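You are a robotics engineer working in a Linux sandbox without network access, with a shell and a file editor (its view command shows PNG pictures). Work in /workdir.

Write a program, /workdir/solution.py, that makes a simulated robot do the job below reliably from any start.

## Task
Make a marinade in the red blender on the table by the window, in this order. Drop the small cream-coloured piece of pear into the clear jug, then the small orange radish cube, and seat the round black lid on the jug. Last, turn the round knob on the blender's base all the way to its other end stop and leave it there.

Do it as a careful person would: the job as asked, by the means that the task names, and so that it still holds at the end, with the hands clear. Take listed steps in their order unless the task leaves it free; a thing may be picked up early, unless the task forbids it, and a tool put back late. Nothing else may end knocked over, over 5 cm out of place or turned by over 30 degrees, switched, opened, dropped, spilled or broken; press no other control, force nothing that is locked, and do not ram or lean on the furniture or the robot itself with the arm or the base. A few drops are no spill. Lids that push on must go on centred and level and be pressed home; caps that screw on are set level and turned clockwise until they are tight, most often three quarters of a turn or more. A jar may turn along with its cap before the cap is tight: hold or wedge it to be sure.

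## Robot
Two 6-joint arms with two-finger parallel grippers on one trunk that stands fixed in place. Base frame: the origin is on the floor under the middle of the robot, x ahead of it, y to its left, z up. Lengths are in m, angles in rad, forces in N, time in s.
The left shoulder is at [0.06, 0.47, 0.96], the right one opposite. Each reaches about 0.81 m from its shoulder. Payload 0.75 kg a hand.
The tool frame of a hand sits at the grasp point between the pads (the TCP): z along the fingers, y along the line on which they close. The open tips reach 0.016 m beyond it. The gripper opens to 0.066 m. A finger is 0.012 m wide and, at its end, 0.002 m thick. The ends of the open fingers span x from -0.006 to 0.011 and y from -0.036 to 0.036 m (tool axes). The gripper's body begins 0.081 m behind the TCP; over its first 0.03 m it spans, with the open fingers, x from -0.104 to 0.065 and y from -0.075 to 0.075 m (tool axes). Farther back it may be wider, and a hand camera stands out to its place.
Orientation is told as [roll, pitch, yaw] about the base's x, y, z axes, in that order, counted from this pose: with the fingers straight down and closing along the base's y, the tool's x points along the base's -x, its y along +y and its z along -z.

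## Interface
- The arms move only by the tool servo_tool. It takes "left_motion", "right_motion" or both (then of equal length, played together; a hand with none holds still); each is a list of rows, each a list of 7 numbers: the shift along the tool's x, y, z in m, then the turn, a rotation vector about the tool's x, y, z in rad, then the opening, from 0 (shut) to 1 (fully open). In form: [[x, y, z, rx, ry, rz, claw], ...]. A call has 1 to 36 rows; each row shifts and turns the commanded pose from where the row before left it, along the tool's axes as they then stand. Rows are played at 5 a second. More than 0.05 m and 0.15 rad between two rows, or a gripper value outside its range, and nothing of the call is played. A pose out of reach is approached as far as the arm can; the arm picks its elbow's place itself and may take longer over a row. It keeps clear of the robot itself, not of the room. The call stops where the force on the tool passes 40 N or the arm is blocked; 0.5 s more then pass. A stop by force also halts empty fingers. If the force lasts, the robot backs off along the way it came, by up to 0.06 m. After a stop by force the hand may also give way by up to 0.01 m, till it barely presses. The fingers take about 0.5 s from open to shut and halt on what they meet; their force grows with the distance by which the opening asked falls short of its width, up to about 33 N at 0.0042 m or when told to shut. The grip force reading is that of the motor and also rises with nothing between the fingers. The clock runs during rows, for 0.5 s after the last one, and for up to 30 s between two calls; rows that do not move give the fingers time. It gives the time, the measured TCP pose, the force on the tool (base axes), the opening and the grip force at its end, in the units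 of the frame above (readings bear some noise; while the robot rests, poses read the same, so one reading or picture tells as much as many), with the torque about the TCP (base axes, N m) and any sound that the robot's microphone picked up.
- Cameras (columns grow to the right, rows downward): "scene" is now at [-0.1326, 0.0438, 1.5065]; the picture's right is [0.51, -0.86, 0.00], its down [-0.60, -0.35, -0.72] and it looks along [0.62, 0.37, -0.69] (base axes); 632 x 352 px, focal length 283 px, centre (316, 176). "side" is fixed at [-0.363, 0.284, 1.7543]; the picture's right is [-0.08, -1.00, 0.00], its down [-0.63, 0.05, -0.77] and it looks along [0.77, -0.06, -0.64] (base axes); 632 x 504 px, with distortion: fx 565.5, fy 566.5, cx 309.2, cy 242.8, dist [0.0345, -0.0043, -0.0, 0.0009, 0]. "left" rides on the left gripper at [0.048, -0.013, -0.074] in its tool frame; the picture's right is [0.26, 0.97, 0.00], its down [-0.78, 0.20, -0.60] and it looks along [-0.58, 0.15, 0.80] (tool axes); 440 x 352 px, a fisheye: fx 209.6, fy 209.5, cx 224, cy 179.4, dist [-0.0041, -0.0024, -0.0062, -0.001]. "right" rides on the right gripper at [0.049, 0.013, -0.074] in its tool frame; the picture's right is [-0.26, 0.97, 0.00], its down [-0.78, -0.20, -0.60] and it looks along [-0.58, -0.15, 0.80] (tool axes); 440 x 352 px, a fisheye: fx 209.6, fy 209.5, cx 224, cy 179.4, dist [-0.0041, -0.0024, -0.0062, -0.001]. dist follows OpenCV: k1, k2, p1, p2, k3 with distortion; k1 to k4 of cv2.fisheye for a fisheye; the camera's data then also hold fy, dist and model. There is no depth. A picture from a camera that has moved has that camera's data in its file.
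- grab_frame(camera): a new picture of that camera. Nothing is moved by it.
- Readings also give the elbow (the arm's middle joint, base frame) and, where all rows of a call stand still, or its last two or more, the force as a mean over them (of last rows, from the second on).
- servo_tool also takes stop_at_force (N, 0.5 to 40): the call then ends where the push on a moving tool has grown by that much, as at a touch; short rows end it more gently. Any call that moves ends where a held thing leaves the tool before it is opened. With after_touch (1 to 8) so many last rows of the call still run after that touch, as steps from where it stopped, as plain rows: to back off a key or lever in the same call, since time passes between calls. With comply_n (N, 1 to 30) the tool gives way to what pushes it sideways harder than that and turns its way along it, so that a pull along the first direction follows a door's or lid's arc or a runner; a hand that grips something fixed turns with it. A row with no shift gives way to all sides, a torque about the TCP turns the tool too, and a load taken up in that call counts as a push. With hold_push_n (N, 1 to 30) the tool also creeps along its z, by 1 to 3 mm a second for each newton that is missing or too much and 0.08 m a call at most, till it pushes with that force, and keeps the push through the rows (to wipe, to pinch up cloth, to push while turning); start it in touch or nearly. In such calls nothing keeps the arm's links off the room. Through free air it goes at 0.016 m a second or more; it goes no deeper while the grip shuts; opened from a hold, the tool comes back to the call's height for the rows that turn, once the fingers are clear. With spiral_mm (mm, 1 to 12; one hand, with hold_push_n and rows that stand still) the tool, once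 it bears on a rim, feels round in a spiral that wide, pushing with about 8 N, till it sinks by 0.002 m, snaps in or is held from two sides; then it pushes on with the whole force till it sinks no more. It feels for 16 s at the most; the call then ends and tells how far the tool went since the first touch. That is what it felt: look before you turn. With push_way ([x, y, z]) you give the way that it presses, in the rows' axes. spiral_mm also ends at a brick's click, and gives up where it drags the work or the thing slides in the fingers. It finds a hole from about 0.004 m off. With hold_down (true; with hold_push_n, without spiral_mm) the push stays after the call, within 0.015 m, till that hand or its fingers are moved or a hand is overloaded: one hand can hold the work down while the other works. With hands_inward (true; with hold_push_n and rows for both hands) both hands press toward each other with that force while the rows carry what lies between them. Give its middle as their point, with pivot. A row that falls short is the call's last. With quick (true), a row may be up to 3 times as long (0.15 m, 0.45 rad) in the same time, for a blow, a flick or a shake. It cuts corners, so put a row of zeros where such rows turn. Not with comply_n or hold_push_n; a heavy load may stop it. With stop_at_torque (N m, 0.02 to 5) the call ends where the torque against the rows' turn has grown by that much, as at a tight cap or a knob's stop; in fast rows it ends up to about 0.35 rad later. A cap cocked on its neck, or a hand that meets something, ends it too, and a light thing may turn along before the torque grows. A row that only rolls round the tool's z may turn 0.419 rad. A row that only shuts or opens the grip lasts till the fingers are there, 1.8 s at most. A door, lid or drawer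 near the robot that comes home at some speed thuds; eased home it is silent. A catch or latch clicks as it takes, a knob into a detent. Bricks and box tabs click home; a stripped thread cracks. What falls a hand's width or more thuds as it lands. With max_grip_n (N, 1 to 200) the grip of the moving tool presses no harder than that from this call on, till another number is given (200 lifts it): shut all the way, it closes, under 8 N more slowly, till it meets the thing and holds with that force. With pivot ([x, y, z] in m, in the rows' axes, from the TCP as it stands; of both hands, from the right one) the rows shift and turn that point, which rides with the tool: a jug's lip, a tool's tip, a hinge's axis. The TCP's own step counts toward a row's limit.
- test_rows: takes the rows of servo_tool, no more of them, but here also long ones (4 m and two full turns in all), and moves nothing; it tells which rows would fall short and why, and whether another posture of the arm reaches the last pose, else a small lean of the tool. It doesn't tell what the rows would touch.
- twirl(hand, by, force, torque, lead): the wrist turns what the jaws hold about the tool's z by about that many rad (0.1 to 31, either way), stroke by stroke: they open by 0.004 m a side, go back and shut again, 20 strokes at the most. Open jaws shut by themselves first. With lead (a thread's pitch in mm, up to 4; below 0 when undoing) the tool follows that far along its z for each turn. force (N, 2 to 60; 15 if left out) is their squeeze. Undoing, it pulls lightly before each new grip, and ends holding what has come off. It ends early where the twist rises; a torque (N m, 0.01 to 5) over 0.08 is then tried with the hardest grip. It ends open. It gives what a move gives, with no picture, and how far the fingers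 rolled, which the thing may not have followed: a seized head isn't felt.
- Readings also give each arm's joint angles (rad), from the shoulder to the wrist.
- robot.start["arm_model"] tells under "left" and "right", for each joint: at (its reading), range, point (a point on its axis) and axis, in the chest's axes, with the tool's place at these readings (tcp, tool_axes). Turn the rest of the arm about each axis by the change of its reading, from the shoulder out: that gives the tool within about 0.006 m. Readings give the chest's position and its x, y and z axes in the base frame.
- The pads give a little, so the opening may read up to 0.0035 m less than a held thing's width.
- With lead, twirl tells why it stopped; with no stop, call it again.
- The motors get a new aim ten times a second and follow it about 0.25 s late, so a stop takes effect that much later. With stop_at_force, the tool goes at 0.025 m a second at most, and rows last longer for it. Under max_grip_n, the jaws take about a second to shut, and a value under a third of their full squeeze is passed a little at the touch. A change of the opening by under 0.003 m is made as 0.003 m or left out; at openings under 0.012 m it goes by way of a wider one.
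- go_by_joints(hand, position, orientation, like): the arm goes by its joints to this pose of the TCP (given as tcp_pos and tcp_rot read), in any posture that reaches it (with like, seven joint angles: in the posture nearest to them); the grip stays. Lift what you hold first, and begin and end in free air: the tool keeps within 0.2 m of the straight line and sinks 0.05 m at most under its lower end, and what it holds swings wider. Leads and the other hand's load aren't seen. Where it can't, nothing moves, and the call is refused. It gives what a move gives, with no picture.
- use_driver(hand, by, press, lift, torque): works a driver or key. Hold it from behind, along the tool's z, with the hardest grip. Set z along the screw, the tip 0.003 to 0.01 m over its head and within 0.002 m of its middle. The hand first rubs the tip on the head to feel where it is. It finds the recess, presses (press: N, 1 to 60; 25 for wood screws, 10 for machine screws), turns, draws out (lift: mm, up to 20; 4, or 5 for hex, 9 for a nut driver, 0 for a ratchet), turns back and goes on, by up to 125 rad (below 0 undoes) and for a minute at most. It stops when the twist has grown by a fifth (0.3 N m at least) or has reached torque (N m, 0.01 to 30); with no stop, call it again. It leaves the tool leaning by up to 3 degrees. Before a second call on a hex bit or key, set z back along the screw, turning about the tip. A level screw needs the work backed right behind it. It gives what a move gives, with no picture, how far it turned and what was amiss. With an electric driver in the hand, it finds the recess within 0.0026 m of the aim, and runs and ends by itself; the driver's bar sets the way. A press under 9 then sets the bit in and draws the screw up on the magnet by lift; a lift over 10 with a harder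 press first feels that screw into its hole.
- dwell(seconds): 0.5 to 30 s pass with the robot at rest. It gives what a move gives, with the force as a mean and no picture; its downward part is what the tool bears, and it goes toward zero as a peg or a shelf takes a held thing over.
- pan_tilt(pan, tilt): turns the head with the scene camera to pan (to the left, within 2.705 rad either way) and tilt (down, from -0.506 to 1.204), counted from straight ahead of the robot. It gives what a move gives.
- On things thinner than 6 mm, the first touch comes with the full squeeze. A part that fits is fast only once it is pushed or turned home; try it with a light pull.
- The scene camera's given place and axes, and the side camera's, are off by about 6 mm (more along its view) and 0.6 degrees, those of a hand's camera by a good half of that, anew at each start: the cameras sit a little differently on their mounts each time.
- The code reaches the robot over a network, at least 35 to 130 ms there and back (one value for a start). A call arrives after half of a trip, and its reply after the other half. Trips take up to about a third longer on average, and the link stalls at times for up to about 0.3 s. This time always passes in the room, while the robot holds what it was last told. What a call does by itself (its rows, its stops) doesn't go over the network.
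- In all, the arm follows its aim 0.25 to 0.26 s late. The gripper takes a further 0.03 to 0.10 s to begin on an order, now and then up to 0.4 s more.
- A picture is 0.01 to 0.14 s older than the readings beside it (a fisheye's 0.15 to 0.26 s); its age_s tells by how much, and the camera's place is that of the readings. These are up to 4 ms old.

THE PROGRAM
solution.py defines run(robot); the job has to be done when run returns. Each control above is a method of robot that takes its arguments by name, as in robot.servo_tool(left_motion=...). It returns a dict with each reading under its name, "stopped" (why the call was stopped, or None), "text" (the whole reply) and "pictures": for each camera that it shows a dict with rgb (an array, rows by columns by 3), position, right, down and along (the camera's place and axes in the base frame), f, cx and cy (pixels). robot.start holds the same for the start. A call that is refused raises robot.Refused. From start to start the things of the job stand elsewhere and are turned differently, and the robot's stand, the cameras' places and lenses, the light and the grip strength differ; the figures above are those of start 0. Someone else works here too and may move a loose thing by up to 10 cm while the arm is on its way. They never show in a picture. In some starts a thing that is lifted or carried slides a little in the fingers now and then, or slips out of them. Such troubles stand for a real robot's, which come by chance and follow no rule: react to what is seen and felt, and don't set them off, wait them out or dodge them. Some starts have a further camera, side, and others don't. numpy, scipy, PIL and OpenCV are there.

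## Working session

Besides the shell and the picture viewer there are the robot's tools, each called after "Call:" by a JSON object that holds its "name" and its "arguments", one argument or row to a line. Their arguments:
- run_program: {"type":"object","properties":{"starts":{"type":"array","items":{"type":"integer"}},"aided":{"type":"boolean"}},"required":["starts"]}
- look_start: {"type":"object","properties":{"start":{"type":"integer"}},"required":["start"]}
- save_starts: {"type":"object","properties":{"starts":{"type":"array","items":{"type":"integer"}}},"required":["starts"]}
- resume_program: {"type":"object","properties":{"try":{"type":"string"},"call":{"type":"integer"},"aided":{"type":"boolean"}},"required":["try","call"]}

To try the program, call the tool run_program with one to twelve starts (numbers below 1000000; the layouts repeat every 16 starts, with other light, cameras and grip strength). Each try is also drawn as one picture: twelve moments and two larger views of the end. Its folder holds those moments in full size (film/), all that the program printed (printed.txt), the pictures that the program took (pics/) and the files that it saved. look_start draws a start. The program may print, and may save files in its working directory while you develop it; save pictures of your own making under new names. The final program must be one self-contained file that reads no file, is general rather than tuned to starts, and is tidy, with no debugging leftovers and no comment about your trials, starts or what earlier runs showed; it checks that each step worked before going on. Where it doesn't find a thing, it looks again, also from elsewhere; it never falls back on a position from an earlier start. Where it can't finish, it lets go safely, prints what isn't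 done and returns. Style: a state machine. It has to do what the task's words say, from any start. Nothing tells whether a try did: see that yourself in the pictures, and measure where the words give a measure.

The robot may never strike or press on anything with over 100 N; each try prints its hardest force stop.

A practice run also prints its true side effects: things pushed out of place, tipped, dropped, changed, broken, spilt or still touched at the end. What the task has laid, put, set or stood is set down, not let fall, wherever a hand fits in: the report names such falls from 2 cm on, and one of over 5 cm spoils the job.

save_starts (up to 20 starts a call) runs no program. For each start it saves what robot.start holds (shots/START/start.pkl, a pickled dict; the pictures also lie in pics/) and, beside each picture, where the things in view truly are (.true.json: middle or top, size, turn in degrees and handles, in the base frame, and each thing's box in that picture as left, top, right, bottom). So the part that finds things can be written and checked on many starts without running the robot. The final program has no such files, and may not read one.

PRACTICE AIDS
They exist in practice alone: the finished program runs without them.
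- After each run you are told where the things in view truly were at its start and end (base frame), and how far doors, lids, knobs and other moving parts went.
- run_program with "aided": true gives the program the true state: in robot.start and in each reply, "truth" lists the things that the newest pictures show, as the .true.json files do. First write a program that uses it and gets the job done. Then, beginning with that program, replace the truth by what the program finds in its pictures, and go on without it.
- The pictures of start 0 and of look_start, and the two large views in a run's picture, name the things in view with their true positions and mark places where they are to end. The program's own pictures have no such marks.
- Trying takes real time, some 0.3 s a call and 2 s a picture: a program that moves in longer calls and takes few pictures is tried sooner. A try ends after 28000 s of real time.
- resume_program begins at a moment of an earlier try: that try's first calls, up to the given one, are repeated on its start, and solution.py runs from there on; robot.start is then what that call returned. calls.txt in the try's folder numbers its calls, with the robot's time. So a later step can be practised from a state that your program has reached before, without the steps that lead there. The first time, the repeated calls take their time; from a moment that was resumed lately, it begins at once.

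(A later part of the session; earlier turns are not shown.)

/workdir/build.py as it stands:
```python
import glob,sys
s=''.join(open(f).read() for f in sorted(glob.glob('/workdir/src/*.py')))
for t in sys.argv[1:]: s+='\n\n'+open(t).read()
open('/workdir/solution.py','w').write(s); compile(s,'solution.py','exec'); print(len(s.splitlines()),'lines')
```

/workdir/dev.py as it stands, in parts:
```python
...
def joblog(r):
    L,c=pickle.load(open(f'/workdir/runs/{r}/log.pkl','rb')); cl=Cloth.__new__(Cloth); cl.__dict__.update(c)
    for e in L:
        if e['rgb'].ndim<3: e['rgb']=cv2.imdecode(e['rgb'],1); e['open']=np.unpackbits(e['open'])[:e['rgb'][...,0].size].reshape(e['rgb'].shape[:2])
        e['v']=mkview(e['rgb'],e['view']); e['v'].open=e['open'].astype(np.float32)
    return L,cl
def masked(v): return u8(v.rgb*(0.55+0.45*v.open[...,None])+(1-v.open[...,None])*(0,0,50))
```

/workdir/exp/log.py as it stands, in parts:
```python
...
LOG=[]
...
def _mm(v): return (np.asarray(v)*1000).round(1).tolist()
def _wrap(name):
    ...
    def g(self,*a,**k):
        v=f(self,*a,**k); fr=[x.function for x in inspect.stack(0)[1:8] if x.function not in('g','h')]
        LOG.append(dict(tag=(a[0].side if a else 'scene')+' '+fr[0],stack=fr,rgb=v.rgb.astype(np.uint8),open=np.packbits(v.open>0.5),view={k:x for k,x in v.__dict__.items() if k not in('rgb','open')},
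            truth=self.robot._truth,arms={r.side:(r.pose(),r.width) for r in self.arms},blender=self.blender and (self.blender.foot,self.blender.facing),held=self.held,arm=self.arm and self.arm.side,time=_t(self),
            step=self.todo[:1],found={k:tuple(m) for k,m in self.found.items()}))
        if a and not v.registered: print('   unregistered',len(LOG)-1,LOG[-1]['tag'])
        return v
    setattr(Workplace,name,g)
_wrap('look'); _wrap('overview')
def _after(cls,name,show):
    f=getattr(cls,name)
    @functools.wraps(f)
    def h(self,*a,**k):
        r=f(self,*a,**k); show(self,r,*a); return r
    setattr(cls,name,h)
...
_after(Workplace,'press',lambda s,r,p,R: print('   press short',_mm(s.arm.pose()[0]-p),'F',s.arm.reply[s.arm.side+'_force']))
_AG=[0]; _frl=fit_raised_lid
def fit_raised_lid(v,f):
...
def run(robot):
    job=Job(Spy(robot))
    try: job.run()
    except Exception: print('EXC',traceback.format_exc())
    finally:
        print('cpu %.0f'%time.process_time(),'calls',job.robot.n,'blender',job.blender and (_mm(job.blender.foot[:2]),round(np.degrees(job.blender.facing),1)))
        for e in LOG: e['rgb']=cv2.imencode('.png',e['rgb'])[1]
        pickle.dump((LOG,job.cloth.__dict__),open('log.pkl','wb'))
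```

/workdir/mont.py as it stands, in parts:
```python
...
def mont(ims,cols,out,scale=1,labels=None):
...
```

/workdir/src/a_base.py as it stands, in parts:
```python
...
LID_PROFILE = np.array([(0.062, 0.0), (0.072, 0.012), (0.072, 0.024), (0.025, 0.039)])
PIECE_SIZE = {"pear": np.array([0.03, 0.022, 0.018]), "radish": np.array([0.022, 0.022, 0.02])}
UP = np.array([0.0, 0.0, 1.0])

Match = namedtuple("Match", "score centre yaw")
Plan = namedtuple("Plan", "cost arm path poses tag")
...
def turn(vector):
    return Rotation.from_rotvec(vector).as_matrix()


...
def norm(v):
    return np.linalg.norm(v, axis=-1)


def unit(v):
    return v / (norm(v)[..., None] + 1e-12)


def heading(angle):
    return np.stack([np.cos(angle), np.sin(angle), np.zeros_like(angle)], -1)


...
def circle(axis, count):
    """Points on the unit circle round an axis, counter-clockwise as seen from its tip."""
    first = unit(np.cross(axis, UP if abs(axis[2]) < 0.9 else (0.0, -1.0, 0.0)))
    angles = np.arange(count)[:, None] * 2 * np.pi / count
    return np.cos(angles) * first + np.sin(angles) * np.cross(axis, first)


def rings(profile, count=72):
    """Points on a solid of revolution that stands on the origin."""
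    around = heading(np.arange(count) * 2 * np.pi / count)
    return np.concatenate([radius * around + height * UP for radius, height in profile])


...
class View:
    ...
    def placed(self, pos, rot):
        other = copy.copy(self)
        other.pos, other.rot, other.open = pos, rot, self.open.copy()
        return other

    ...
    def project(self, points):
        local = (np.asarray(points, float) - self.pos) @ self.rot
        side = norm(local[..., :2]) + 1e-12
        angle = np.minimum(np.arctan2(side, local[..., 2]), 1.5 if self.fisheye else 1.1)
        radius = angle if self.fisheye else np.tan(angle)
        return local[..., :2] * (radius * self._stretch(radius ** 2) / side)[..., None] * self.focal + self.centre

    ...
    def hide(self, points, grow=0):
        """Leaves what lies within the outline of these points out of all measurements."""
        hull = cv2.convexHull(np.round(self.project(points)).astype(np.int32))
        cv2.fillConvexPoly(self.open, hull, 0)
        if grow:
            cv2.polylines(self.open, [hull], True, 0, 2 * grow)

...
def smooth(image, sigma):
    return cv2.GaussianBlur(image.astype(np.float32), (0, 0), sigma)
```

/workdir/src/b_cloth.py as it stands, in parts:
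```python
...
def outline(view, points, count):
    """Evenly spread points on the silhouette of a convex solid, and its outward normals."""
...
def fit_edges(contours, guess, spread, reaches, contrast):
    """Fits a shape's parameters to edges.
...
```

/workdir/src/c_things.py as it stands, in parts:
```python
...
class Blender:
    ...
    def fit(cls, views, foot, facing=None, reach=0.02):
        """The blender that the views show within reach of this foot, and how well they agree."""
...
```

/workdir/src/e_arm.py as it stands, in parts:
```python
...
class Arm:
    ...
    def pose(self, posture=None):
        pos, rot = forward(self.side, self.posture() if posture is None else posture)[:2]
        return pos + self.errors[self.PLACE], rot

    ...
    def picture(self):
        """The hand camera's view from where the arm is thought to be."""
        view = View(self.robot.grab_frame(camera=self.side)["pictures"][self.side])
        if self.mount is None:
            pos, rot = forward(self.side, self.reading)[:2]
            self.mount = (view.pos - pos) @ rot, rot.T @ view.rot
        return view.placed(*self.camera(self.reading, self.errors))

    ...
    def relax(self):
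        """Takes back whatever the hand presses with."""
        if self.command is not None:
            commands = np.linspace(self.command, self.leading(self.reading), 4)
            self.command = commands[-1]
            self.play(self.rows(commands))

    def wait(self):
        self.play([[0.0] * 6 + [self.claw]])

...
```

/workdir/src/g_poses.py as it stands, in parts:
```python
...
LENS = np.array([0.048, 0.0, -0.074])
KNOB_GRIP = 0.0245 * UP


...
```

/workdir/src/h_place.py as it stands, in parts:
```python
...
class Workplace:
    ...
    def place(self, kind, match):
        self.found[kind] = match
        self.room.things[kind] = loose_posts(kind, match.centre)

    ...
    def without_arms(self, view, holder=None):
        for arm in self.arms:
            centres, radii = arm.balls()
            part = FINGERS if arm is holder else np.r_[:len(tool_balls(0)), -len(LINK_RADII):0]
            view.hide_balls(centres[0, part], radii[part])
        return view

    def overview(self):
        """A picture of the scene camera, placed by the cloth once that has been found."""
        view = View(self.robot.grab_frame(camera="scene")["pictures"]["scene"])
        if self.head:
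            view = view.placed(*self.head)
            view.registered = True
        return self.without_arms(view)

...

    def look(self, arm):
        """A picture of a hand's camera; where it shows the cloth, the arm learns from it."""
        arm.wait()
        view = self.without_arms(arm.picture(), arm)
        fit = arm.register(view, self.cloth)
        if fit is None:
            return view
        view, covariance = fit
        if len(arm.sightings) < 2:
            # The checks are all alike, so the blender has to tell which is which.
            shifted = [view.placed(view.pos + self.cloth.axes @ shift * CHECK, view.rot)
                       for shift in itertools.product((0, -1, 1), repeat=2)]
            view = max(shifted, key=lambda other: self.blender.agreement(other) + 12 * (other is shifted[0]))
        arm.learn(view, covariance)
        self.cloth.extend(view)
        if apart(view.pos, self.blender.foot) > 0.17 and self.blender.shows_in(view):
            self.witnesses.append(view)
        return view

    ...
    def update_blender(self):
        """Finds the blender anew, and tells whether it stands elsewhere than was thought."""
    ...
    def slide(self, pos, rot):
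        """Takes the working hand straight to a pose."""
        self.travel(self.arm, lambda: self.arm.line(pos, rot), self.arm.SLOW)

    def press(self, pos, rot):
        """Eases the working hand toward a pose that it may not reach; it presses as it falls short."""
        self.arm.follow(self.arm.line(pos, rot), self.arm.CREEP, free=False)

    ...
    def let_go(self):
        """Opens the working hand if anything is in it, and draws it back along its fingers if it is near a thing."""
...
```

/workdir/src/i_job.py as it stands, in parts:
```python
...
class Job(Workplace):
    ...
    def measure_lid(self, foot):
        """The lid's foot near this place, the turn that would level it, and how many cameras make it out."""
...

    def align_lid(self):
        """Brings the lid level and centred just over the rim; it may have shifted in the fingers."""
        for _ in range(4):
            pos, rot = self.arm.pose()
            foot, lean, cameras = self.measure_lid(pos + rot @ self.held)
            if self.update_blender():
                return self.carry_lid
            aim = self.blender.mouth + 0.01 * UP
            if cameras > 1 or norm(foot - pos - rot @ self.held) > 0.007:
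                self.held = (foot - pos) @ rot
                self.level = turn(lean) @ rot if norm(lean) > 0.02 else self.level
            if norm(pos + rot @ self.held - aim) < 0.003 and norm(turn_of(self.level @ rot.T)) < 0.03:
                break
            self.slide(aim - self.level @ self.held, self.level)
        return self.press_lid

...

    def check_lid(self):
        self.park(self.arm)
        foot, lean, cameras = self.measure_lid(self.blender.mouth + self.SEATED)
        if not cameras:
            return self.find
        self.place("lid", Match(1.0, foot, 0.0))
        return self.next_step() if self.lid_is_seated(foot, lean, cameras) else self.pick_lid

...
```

```bash
cd /workdir; cat >> src/c_things.py <<'E'


def fit_held_lid(view, foot, axis):
    """The foot and the axis of the lid in the view of the hand that holds it, and how well that agrees."""
    image = np.sqrt((smooth(view.rgb, 0.8) + 10) / 3)
    body, knob = rings(LID_PROFILE[:3]) - KNOB_GRIP, rings([LID_PROFILE[3], LID_PROFILE[3] - (0, 0.009)]) - KNOB_GRIP

    def contours(value):
        rot = turn((value[3], value[4], 0))
        behind = view.placed(view.pos, view.rot)
        behind.hide(value[:3] + knob @ rot.T, 2)
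        for seen, shape, count in ((behind, body, 150), (view, knob, 40)):
            points, normals = outline(view, value[:3] + shape @ rot.T, count)
            spokes = points - value[:3]
            sharp = (shape is body) | (spokes @ rot[:, 2] > knob[:, 2].max() - 0.001)
            slopes = np.broadcast_arrays(*np.eye(3), np.cross((1, 0, 0), spokes), np.cross((0, 1, 0), spokes))
            yield seen, image, points[sharp], normals[sharp], np.stack(slopes, 1)[sharp]

    guess = (*(foot + KNOB_GRIP[2] * axis), *np.cross(UP, axis)[:2])
    value, _, agree = fit_edges(contours, guess, (0.005, 0.005, 0.005, 0.1, 0.1), (0.008, 0.005, 0.003, 0.002), 1.0)
    axis = turn((value[3], value[4], 0))[:, 2]
    return value[:3] - KNOB_GRIP[2] * axis, axis, agree
E
python3 - <<'E'
def sub(f,a,b):
    s=open(f).read(); assert s.count(a)==1,(f,a,s.count(a)); open(f,'w').write(s.replace(a,b))
sub('/workdir/src/g_poses.py','KNOB_GRIP = 0.0245 * UP\n','')
sub('/workdir/src/a_base.py','UP = np.array([0.0, 0.0, 1.0])\n','UP = np.array([0.0, 0.0, 1.0])\nKNOB_GRIP = 0.0245 * UP\n')
open('/workdir/ed.py','w').write('''def sub(f,a,b):
    f='/workdir/'+f; s=open(f).read(); assert s.count(a)==1,(f,a,s.count(a)); open(f,'w').write(s.replace(a,b))
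''')
E
cat > t_r.py <<'E'
from dev import *
ims=[];lab=[]; rng=np.random.default_rng(0)
for r in ['014_start2']+['015_start%d'%k for k in (0,1,3,4,5,7,8)]:
    L,cl=joblog(r)
    S=[e for e in L if e['tag']==str(e['arm'])+' seat_lid'][:1]+[e for e in L if e['tag']==str(e['arm'])+' pick_lid' and e['arms'][e['arm']][1]<0.055 and e['arms'][e['arm']][1]>0.04][-1:]
    for k,e in enumerate(S):
        (p,R),w=e['arms'][e['arm']]; v=e['v']; im=np.ascontiguousarray(masked(v)); foot=p+R@e['held']
        F=np.stack([unit(R[:,2]*(1,1,0)),R[:,1],UP],1)
        f,a,g=fit_held_lid(v,foot,UP)
        ok=[]
        for dx,dz,da in [(5,0,0),(-5,0,0),(0,4,0),(0,-4,0),(0,0,5),(0,0,-5),(0,0,10),(0,0,-10)]:
            a0=turn(np.radians(da)*R[:,1])@UP
            f2,a2,g2=fit_held_lid(v,foot+KNOB_GRIP-0.0245*a0+F@(dx/1e3,0,dz/1e3),a0); ok.append('ok' if norm(f2-f)<0.0015 and norm(a2-a)<0.02 else '%.2f'%g2)
        print(r,k,'tilt %.0f'%np.degrees(np.arccos(-R[2,2])),((f-foot)@F*1000).round(1),np.degrees(a@F)[:2].round(1),'%.2f'%g,ok)
        rot=turn(np.cross(UP,a))
        for prof,c,n in ((LID_PROFILE[:3],(255,255,0),150),([LID_PROFILE[3]],(0,255,255),40)):
            for u in v.project(outline(v,f+rings(prof)@rot.T,n)[0]): cv2.circle(im,(int(u[0]*16),int(u[1]*16)),14,c,-1,cv2.LINE_AA,4)
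        if k==0: ims.append(im); lab.append(r)
mont(ims,4,'pics/m.jpg',labels=lab)
E
python3 t_r.py
```

```text
014_start2 0 tilt 45 [-0.6  1.  -0.3] [ 0.8 -0.3] 0.70 ['ok', '0.83', 'ok', 'ok', 'ok', '0.76', 'ok', '0.75']
014_start2 1 tilt 45 [-0.5  1.  -0.5] [-0.5 -0. ] 0.55 ['ok', 'ok', 'ok', 'ok', 'ok', 'ok', '0.47', 'ok']
015_start0 0 tilt 40 [1.1 0.7 1.9] [-1.8 -1.4] 0.46 ['0.55', 'ok', 'ok', 'ok', 'ok', 'ok', '0.44', '0.42']
015_start0 1 tilt 40 [0.8 1.4 0.3] [-2.5 -0.1] 0.51 ['ok', '0.43', '0.50', 'ok', '0.48', 'ok', '0.48', '0.31']
015_start1 0 tilt 60 [ 0.9 -0.2 -0.2] [ 0.2 -0.5] 0.61 ['ok', '0.54', 'ok', 'ok', 'ok', 'ok', 'ok', 'ok']
015_start1 1 tilt 60 [-0.   0.2  0.1] [1.  0.1] 0.55 ['ok', '0.57', 'ok', 'ok', 'ok', 'ok', '0.39', 'ok']
015_start3 0 tilt 40 [ 0.8  0.9 -0.2] [-0.2 -0.2] 0.74 ['ok', 'ok', 'ok', 'ok', 'ok', 'ok', 'ok', 'ok']
015_start3 1 tilt 40 [2.8 1.7 1.4] [-2.8 -1.3] 0.44 ['0.43', 'ok', 'ok', '0.43', '0.43', 'ok', '0.37', '0.42']
015_start4 0 tilt 45 [ 0.9 -0.2 -1. ] [-0.2  0.1] 0.84 ['ok', 'ok', 'ok', 'ok', 'ok', 'ok', 'ok', 'ok']
015_start4 1 tilt 45 [ 0.1  1.  -0.1] [ 1.2 -0.8] 0.63 ['ok', '0.60', 'ok', 'ok', 'ok', '0.60', '0.46', '0.59']
015_start5 0 tilt 30 [-2.4 -3.7  1. ] [-2.2 -0.2] 0.67 ['ok', 'ok', 'ok', 'ok', 'ok', 'ok', 'ok', 'ok']
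015_start5 1 tilt 30 [ 0.5 -0.4 -0.6] [-0.6 -0. ] 0.50 ['ok', 'ok', 'ok', 'ok', 'ok', 'ok', 'ok', 'ok']
015_start7 0 tilt 60 [0.8 0.2 1.2] [0.3 0.3] 0.47 ['ok', '0.54', 'ok', '0.45', '0.54', 'ok', '0.66', 'ok']
015_start7 1 tilt 60 [ 1.4  1.1 -0. ] [ 0.9 -0.7] 0.48 ['ok', 'ok', 'ok', 'ok', 'ok', '0.56', '0.65', 'ok']
015_start8 0 tilt 25 [-1.6  0.4 -0.6] [-0.7 -0.1] 0.64 ['0.43', 'ok', '0.40', 'ok', 'ok', 'ok', 'ok', '0.41']
015_start8 1 tilt 25 [-1.   0.2 -0.5] [-1.7  0.6] 0.46 ['0.43', '0.52', '0.38', 'ok', '0.41', '0.49', '0.43', '0.46']
```

View /workdir/pics/m.jpg

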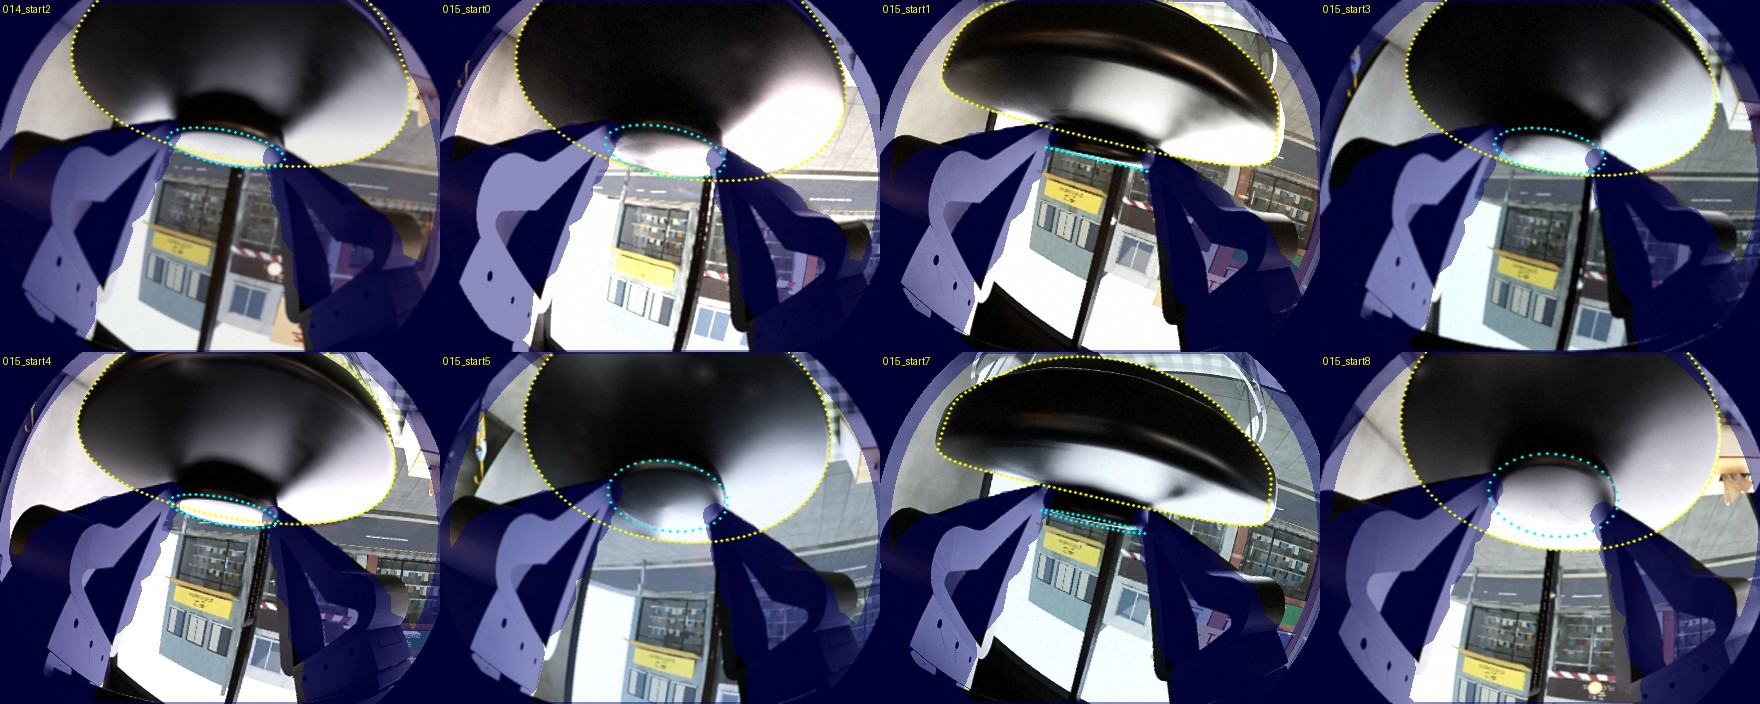

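```bash
cd /workdir && python3 - <<'E'
from ed import sub
s=open('src/i_job.py').read()
a=s.index('    def align_lid(self):'); b=s.index('    def check_lid(self):')
s=s[:a]+'''    def lid_in_hand(self):
        """The foot and the axis of the held lid; takes note of it if it has shifted in the fingers."""
        view = self.glance(self.arm)
        pos, rot = self.arm.pose()
        foot, axis = pos + rot @ self.held, rot @ self.level[2]
        fits = [fit_held_lid(view, foot + shift * rot[:, 2], turn(pitch * rot[:, 1]) @ axis)
                for shift, pitch in itertools.product((0, 0.005), (0, 0.12, -0.12))]
        seen, seen_axis, agree = max(fits, key=lambda fit: fit[2] - 20 * norm(fit[0] - foot) - norm(fit[1] - axis))
        if agree > 0.4 and (norm(seen - foot) > 0.003 or norm(seen_axis - axis) > 0.05):
            foot, axis = seen, seen_axis
            self.held, self.level = (foot - pos) @ rot, turn(np.cross(axis, UP)) @ rot
        return foot, axis

    def align_lid(self):
        """Brings the lid level and centred just over the rim."""
        foot = self.lid_in_hand()[0]
        self.measure_lid(foot)
        if self.update_blender():
            return self.carry_lid
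        tries = self.visits[self.press_lid]
        self.aim = self.blender.mouth + 0.004 * (tries > 0) * heading(2.1 * tries)
        for lift in (0.012, 0.004):
            self.slide(self.aim + lift * UP - self.level @ self.held, self.level)
            self.measure_lid(self.aim + lift * UP)
        return self.press_lid

    def lid_is_seated(self, foot, lean, cameras):
        offset = (foot - self.blender.mouth - self.SEATED) * cameras / 2
        return norm(offset[:2]) < 0.007 and offset[2] < 0.004 and norm(lean) * cameras / 2 < 0.047

    def press_lid(self):
        seat = self.aim + self.SEATED
        pos = seat - self.level @ self.held
        self.press(pos - 0.002 * UP, self.level)
        self.overview()
        self.press(pos - 0.014 * UP, self.level)
        self.arm.relax()
        foot, axis = self.lid_in_hand()
        self.measure_lid(seat)
        if foot[2] > seat[2] + 0.004:
            self.slide(pos + 0.035 * UP, self.level)
            return self.align_lid
        self.place("lid", Match(1.0, seat, 0.0))
        self.let_go()
        return self.check_lid

'''+s[b:]
open('src/i_job.py','w').write(s)
sub('src/h_place.py','''    def look(self, arm):
        """A picture of a hand's camera; where it shows the cloth, the arm learns from it."""
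        arm.wait()
        view = self.without_arms(arm.picture(), arm)
''','''    def glance(self, arm):
        """A picture of a hand's camera, placed by the arm."""
        arm.wait()
        return self.without_arms(arm.picture(), arm)

    def look(self, arm):
        """A picture of a hand's camera; where it shows the cloth, that places it and the arm learns from it."""
        view = self.glance(arm)
''')
sub('exp/log.py',"        LOG.append(","        if fr[0]=='look': return v\n        LOG.append(")
sub('exp/log.py',"if a and not v.registered","if name=='look' and not v.registered")
sub('exp/log.py',"held=self.held,","held=self.held,level=self.level,")
sub('exp/log.py',"_wrap('look'); _wrap('overview')","_wrap('look'); _wrap('overview'); _wrap('glance')")
sub('exp/log.py',"_AG=[0];","""_after(Job,'lid_in_hand',lambda s,r: print('   in hand: rel mouth',_mm(r[0]-s.blender.mouth),'lean',np.degrees(r[1][:2]).round(1),'held',_mm(s.held),'tilt %.1f'%np.degrees(np.arccos(-s.level[2,2])),'elbow %.2f'%s.arm.reading[2]))
_AG=[0];""")
sub('exp/log.py',"LOG=[]\n","""LOG=[]; OUT=[]; _print=print
def print(*a): OUT.append(' '.join(map(str,a)))
""")
sub('exp/log.py',"        for e in LOG: e['rgb']","""        open('log.txt','w').write('\\n'.join(OUT)+'\\n')
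        short=dict(survey='S',find='f',pick_piece='p',carry_piece='c',drop_piece='d',pick_lid='P',carry_lid='C',align_lid='A',press_lid='R',check_lid='K',reach_dial='r',turn_dial='t',check_dial='k',finish='F')
        _print(' '.join(short.get(l.split()[0],l.split()[0]) for l in OUT if ' [' in l[:15] and l[0]!=' ' and not l.startswith('cpu')))
        for l in OUT:
            if l.startswith(('EXC','   !!','The ','Not ')) or (l[0]!=' ' and l.split()[0].endswith(':')): _print(l[:1200] if l.startswith('EXC') else l[:110])
        for e in LOG: e['rgb']""")
E
python3 build.py exp/log.py
```

```text
1838 lines
```

Call:
{"name": "run_program", "arguments": {
  "starts": [1,9,10,11,12,13,14,15,22,19,23,24],
  "aided": true
}}

```text
start 1: the program ran to its end; ended at 229 s after 158 calls; force stops 1, the hardest at 40 N; side effects: none; picture: runs/019_start1/film.png
truly, at the start (base frame, m): pear piece middle [0.365, 0.144, 0.759], turned 101.0 degrees; blender jug middle [0.573, 0.006, 1.003], turned -95.0 degrees; radish cube middle [0.34, -0.041, 0.76], turned 114.0 degrees; blender lid middle [0.543, 0.317, 0.769], turned 179.0 degrees; blender speed dial middle [0.483, 0.038, 0.835], turned to 0.0 degrees (shut 0.0, open 120.0)
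truly, at the end (base frame, m): pear piece middle [0.587, 0.061, 0.938], turned -105.0 degrees; blender jug middle [0.573, 0.006, 1.003], turned -95.0 degrees; radish cube middle [0.58, 0.034, 0.944], turned -162.0 degrees; blender lid middle [0.574, 0.031, 1.112], turned 155.0 degrees; blender speed dial middle [0.483, 0.039, 0.835], turned to 120.0 degrees (shut 0.0, open 120.0)
truly, parts that move: blender speed dial turns from 0 (shut) to 120 (open) degrees: 0 at the start, 0 to 120 on the way, 120 at the end; blender drive turns from 0 (shut) to 180 (open) degrees: 0 at the start, 0 to 0 on the way, 0 at the end
S f p c d f p c d f P C A R K r t t k F
   !! stopped servo_tool stopped in row 1 (left hand): the force on the tool passed its limit at 40 N (the rea
The job is done.

start 9: the program ran to its end; ended at 338 s after 212 calls; force stops 0; side effects: none; picture: runs/019_start9/film.png
truly, at the start (base frame, m): pear piece middle [0.346, 0.143, 0.759], turned 28.0 degrees; blender jug middle [0.552, 0.146, 1.003], turned -84.0 degrees; radish cube middle [0.366, -0.045, 0.76], turned -89.0 degrees; blender lid middle [0.309, 0.358, 0.769], turned -5.0 degrees; blender speed dial middle [0.457, 0.162, 0.835], turned to 0.0 degrees (shut 0.0, open 120.0)
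truly, at the end (base frame, m): pear piece middle [0.579, 0.167, 0.937], turned -150.0 degrees; blender jug middle [0.552, 0.146, 1.003], turned -84.0 degrees; radish cube middle [0.516, 0.176, 0.935], turned -10.0 degrees; blender lid middle [0.548, 0.171, 1.112], turned -12.0 degrees; blender speed dial middle [0.457, 0.161, 0.835], turned to 120.0 degrees (shut 0.0, open 120.0)
truly, parts that move: blender speed dial turns from 0 (shut) to 120 (open) degrees: 0 at the start, 0 to 120 on the way, 120 at the end; blender drive turns from 0 (shut) to 180 (open) degrees: 0 at the start, 0 to 67755.4 on the way, 67755.4 at the end; window table call bell button slides from 0 (shut) to 2 (open) mm: -0 at the start, -0 to -0 on the way, -0 at the end
S f p c d f f p c d f P C A R K r t t k F
The job is done.

start 10: the program ran to its end; ended at 272 s after 170 calls; force stops 0; side effects: none; picture: runs/019_start10/film.png
truly, at the start (base frame, m): pear piece middle [0.356, -0.001, 0.759], turned 73.0 degrees; blender jug middle [0.549, 0.084, 1.003], turned -92.0 degrees; radish cube middle [0.402, 0.185, 0.76], turned 128.0 degrees; blender lid middle [0.365, 0.319, 0.769], turned 102.0 degrees; blender speed dial middle [0.457, 0.112, 0.835], turned to 0.0 degrees (shut 0.0, open 120.0)
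truly, at the end (base frame, m): pear piece middle [0.58, 0.127, 0.937], turned 122.0 degrees; blender jug middle [0.55, 0.084, 1.003], turned -92.0 degrees; radish cube middle [0.539, 0.137, 0.937], turned 139.0 degrees; blender lid middle [0.552, 0.107, 1.112], turned 94.0 degrees; blender speed dial middle [0.457, 0.112, 0.835], turned to 120.0 degrees (shut 0.0, open 120.0)
truly, parts that move: blender speed dial turns from 0 (shut) to 120 (open) degrees: 0 at the start, 0 to 120 on the way, 120 at the end; blender drive turns from 0 (shut) to 180 (open) degrees: 0 at the start, 0 to 0 on the way, 0 at the end
S f p c d f p c d f P C A R K r t t k F
The job is done.

start 11: the program ran to its end; ended at 233 s after 152 calls; force stops 0; side effects: none; picture: runs/019_start11/film.png
truly, at the start (base frame, m): pear piece middle [0.273, 0.038, 0.759], turned 165.0 degrees; blender jug middle [0.5, 0.075, 1.003], turned -92.0 degrees; radish cube middle [0.309, -0.093, 0.76], turned -87.0 degrees; blender lid middle [0.409, 0.432, 0.769], turned -165.0 degrees; blender speed dial middle [0.409, 0.104, 0.835], turned to 0.0 degrees (shut 0.0, open 120.0)
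truly, at the end (base frame, m): pear piece middle [0.529, 0.085, 0.936], turned 153.0 degrees; blender jug middle [0.5, 0.075, 1.003], turned -92.0 degrees; radish cube middle [0.5, 0.092, 0.943], turned -28.0 degrees; blender lid middle [0.503, 0.1, 1.112], turned 161.0 degrees; blender speed dial middle [0.408, 0.104, 0.835], turned to 120.0 degrees (shut 0.0, open 120.0)
truly, parts that move: blender speed dial turns from 0 (shut) to 120 (open) degrees: 0 at the start, 0 to 120 on the way, 120 at the end; blender drive turns from 0 (shut) to 180 (open) degrees: 0 at the start, 0 to 0 on the way, 0 at the end
S f p c d f p c d f P C A R K r t t k F
The job is done.

start 12: the program ran to its end; ended at 315 s after 188 calls; force stops 0; side effects: none; picture: runs/019_start12/film.png
truly, at the start (base frame, m): pear piece middle [0.265, 0.507, 0.759], turned 8.0 degrees; blender jug middle [0.434, 0.48, 1.003], turned -84.0 degrees; radish cube middle [0.292, 0.398, 0.76], turned -161.0 degrees; blender lid middle [0.28, 0.807, 0.769], turned 28.0 degrees; blender speed dial middle [0.339, 0.495, 0.835], turned to 0.0 degrees (shut 0.0, open 120.0); blender middle [0.431, 0.505, 0.825], turned -84.0 degrees
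truly, at the end (base frame, m): pear piece middle [0.406, 0.527, 0.934], turned -129.0 degrees; blender jug middle [0.431, 0.481, 1.003], turned -85.0 degrees; radish cube middle [0.462, 0.501, 0.936], turned -100.0 degrees; blender lid middle [0.428, 0.508, 1.112], turned -26.0 degrees; blender speed dial middle [0.336, 0.497, 0.835], turned to 120.0 degrees (shut 0.0, open 120.0)
truly, parts that move: blender speed dial turns from 0 (shut) to 120 (open) degrees: 0 at the start, 0 to 120 on the way, 120 at the end; blender drive turns from 0 (shut) to 180 (open) degrees: 0 at the start, 0 to 0 on the way, 0 at the end; window table call bell button slides from 0 (shut) to 2 (open) mm: -0 at the start, -0 to -0 on the way, -0 at the end
S f p c d f p c d f P C A R K r t t t k F
The job is done.

start 13: the program ran to its end; ended at 353 s after 232 calls; force stops 0; side effects: none; picture: runs/019_start13/film.png
truly, at the start (base frame, m): pear piece middle [0.314, 0.184, 0.759], turned -122.0 degrees; blender jug middle [0.433, 0.107, 1.003], turned -91.0 degrees; radish cube middle [0.301, 0.003, 0.76], turned -153.0 degrees; blender lid middle [0.363, 0.407, 0.769], turned -34.0 degrees; blender speed dial middle [0.341, 0.133, 0.835], turned to 0.0 degrees (shut 0.0, open 120.0); blender drive middle [0.434, 0.132, 0.896], turned to 0.0 degrees (shut 0.0, open 180.0)
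truly, at the end (base frame, m): pear piece middle [0.448, 0.164, 0.94], turned 67.0 degrees; blender jug middle [0.433, 0.106, 1.003], turned -90.0 degrees; radish cube middle [0.457, 0.105, 0.938], turned 145.0 degrees; blender lid middle [0.436, 0.133, 1.112], turned -62.0 degrees; blender speed dial middle [0.341, 0.133, 0.835], turned to 119.8 degrees (shut 0.0, open 120.0)
truly, parts that move: blender speed dial turns from 0 (shut) to 120 (open) degrees: 0 at the start, 0 to 120 on the way, 119.8 at the end; blender drive turns from 0 (shut) to 180 (open) degrees: 0 at the start, 0 to 0 on the way, 0 at the end; window table call bell button slides from 0 (shut) to 2 (open) mm: -0 at the start, -0 to -0 on the way, -0 at the end
S f p f p c d f p c d f P C A R K r t t k F
The job is done.

start 14: the program ran to its end; ended at 197 s after 110 calls; force stops 0; side effects: none; picture: runs/019_start14/film.png
truly, at the start (base frame, m): pear piece middle [0.294, 0.059, 0.759], turned -31.0 degrees; blender jug middle [0.47, 0.106, 1.003], turned -88.0 degrees; radish cube middle [0.36, 0.032, 0.76], turned 96.0 degrees; blender lid middle [0.472, 0.354, 0.769], turned 42.0 degrees; blender speed dial middle [0.376, 0.129, 0.835], turned to 0.0 degrees (shut 0.0, open 120.0)
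truly, at the end (base frame, m): pear piece middle [0.505, 0.133, 0.944], turned 135.0 degrees; blender jug middle [0.47, 0.106, 1.003], turned -88.0 degrees; radish cube middle [0.36, 0.032, 0.76], turned 96.0 degrees; blender lid middle [0.472, 0.354, 0.769], turned 42.0 degrees; blender speed dial middle [0.376, 0.129, 0.835], turned to 0.0 degrees (shut 0.0, open 120.0)
truly, parts that move: blender speed dial turns from 0 (shut) to 120 (open) degrees: 0 at the start, 0 to 0 on the way, 0 at the end; blender drive turns from 0 (shut) to 180 (open) degrees: 0 at the start, 0 to 0 on the way, 0 at the end; window table call bell button slides from 0 (shut) to 2 (open) mm: -0 at the start, -0 to -0 on the way, -0 at the end
S f p c d f p f give_up F
The radish doesn't show.
Not done: drop the radish into the jug; seat the lid on the jug; turn the knob to its other end stop

start 15: the program ran to its end; ended at 235 s after 163 calls; force stops 0; side effects: none; picture: runs/019_start15/film.png
truly, at the start (base frame, m): pear piece middle [0.476, -0.32, 0.759], turned 166.0 degrees; blender jug middle [0.435, -0.571, 1.003], turned 175.0 degrees; radish cube middle [0.387, -0.304, 0.76], turned 160.0 degrees; blender lid middle [0.715, -0.434, 0.769], turned 87.0 degrees; blender speed dial middle [0.467, -0.48, 0.835], turned to 0.0 degrees (shut 0.0, open 120.0); blender middle [0.46, -0.573, 0.825], turned 175.0 degrees
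truly, at the end (base frame, m): pear piece middle [0.48, -0.603, 0.937], turned -150.0 degrees; blender jug middle [0.435, -0.571, 1.003], turned 175.0 degrees; radish cube middle [0.484, -0.549, 0.936], turned -35.0 degrees; blender lid middle [0.462, -0.573, 1.112], turned 85.0 degrees; blender speed dial middle [0.468, -0.48, 0.835], turned to 120.0 degrees (shut 0.0, open 120.0); blender middle [0.46, -0.573, 0.825], turned 175.0 degrees
truly, parts that move: blender speed dial turns from 0 (shut) to 120 (open) degrees: 0 at the start, 0 to 120 on the way, 120 at the end; blender drive turns from 0 (shut) to 180 (open) degrees: 0 at the start, 0 to 0 on the way, 0 at the end
S f p c d f p c d f P C A R K r t t t t k F
The job is done.

start 22: the program ran to its end; ended at 383 s after 227 calls; force stops 0; side effects: none; picture: runs/019_start22/film.png
truly, at the start (base frame, m): pear piece middle [0.469, -0.013, 0.759], turned -15.0 degrees; blender jug middle [0.579, -0.14, 1.003], turned -137.0 degrees; radish cube middle [0.534, 0.026, 0.76], turned 9.0 degrees; blender lid middle [0.658, 0.151, 0.769], turned -65.0 degrees; blender speed dial middle [0.535, -0.055, 0.835], turned to 0.0 degrees (shut 0.0, open 120.0)
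truly, at the end (base frame, m): pear piece middle [0.614, -0.094, 0.935], turned 154.0 degrees; blender jug middle [0.579, -0.14, 1.003], turned -137.0 degrees; radish cube middle [0.632, -0.131, 0.937], turned 75.0 degrees; blender lid middle [0.595, -0.121, 1.112], turned -109.0 degrees; blender speed dial middle [0.535, -0.055, 0.835], turned to 120.0 degrees (shut 0.0, open 120.0)
truly, parts that move: blender speed dial turns from 0 (shut) to 120 (open) degrees: 0 at the start, 0 to 120 on the way, 120 at the end; blender drive turns from 0 (shut) to 180 (open) degrees: 0 at the start, 0 to 0 on the way, 0 at the end
S f p c d f p c d f P C hand_over f P C A R K r t t t t k F
The job is done.

start 19: the program ran to its end; ended at 271 s after 171 calls; force stops 0; side effects: none; picture: runs/019_start19/film.png
truly, at the start (base frame, m): pear piece middle [0.329, 0.139, 0.759], turned -96.0 degrees; blender jug middle [0.458, 0.071, 1.003], turned -91.0 degrees; radish cube middle [0.336, -0.052, 0.76], turned -120.0 degrees; blender lid middle [0.366, 0.342, 0.769], turned -28.0 degrees; blender speed dial middle [0.365, 0.097, 0.835], turned to 0.0 degrees (shut 0.0, open 120.0)
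truly, at the end (base frame, m): pear piece middle [0.491, 0.089, 0.935], turned -104.0 degrees; blender jug middle [0.458, 0.071, 1.003], turned -91.0 degrees; radish cube middle [0.466, 0.095, 0.942], turned -123.0 degrees; blender lid middle [0.461, 0.097, 1.112], turned -50.0 degrees; blender speed dial middle [0.365, 0.097, 0.835], turned to 119.8 degrees (shut 0.0, open 120.0)
truly, parts that move: blender speed dial turns from 0 (shut) to 120 (open) degrees: 0 at the start, 0 to 120 on the way, 119.8 at the end; blender drive turns from 0 (shut) to 180 (open) degrees: 0 at the start, 0 to 0 on the way, 0 at the end
S f p c d f p c d f P C A R K r t t k F
The job is done.

start 23: the program ran to its end; ended at 245 s after 158 calls; force stops 0; side effects: none; picture: runs/019_start23/film.png
truly, at the start (base frame, m): pear piece middle [0.297, 0.079, 0.759], turned 81.0 degrees; blender jug middle [0.584, 0.075, 1.003], turned -90.0 degrees; radish cube middle [0.357, -0.035, 0.76], turned 63.0 degrees; blender lid middle [0.336, 0.303, 0.769], turned -7.0 degrees; blender speed dial middle [0.491, 0.1, 0.835], turned to 0.0 degrees (shut 0.0, open 120.0)
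truly, at the end (base frame, m): pear piece middle [0.606, 0.12, 0.939], turned -123.0 degrees; blender jug middle [0.584, 0.074, 1.003], turned -89.0 degrees; radish cube middle [0.605, 0.088, 0.94], turned 62.0 degrees; blender lid middle [0.585, 0.101, 1.112], turned -11.0 degrees; blender speed dial middle [0.491, 0.097, 0.835], turned to 120.0 degrees (shut 0.0, open 120.0)
truly, parts that move: blender speed dial turns from 0 (shut) to 120 (open) degrees: 0 at the start, 0 to 120 on the way, 120 at the end; blender drive turns from 0 (shut) to 180 (open) degrees: 0 at the start, 0 to 64678.6 on the way, 64678.6 at the end
S f p c d f p c d f P C A R K r t t k F
The job is done.

start 24: the program ran to its end; ended at 261 s after 181 calls; force stops 0; side effects: none; picture: runs/019_start24/film.png
truly, at the start (base frame, m): pear piece middle [0.256, 0.281, 0.759], turned -82.0 degrees; blender jug middle [0.52, 0.206, 1.003], turned -83.0 degrees; radish cube middle [0.351, 0.026, 0.76], turned -39.0 degrees; blender lid middle [0.413, 0.534, 0.769], turned -54.0 degrees; blender speed dial middle [0.425, 0.219, 0.835], turned to 0.0 degrees (shut 0.0, open 120.0); blender drive middle [0.517, 0.23, 0.896], turned to 0.0 degrees (shut 0.0, open 180.0)
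truly, at the end (base frame, m): pear piece middle [0.554, 0.238, 0.937], turned -74.0 degrees; blender jug middle [0.521, 0.206, 1.003], turned -84.0 degrees; radish cube middle [0.537, 0.218, 0.94], turned 16.0 degrees; blender lid middle [0.52, 0.232, 1.112], turned -108.0 degrees; blender speed dial middle [0.425, 0.219, 0.835], turned to 120.0 degrees (shut 0.0, open 120.0); blender drive middle [0.517, 0.23, 0.896], turned to 99925.0 degrees (shut 0.0, open 180.0)
truly, parts that move: blender speed dial turns from 0 (shut) to 120 (open) degrees: 0 at the start, 0 to 120 on the way, 120 at the end; blender drive turns from 0 (shut) to 180 (open) degrees: 0 at the start, 0 to 99925 on the way, 99925 at the end; window table call bell button slides from 0 (shut) to 2 (open) mm: -0 at the start, -0 to -0 on the way, -0 at the end
S f p c d f p c d f P recover f P C A R K r t t k F
pick_lid: the fingers have missed the lid's handle
The job is done.
```

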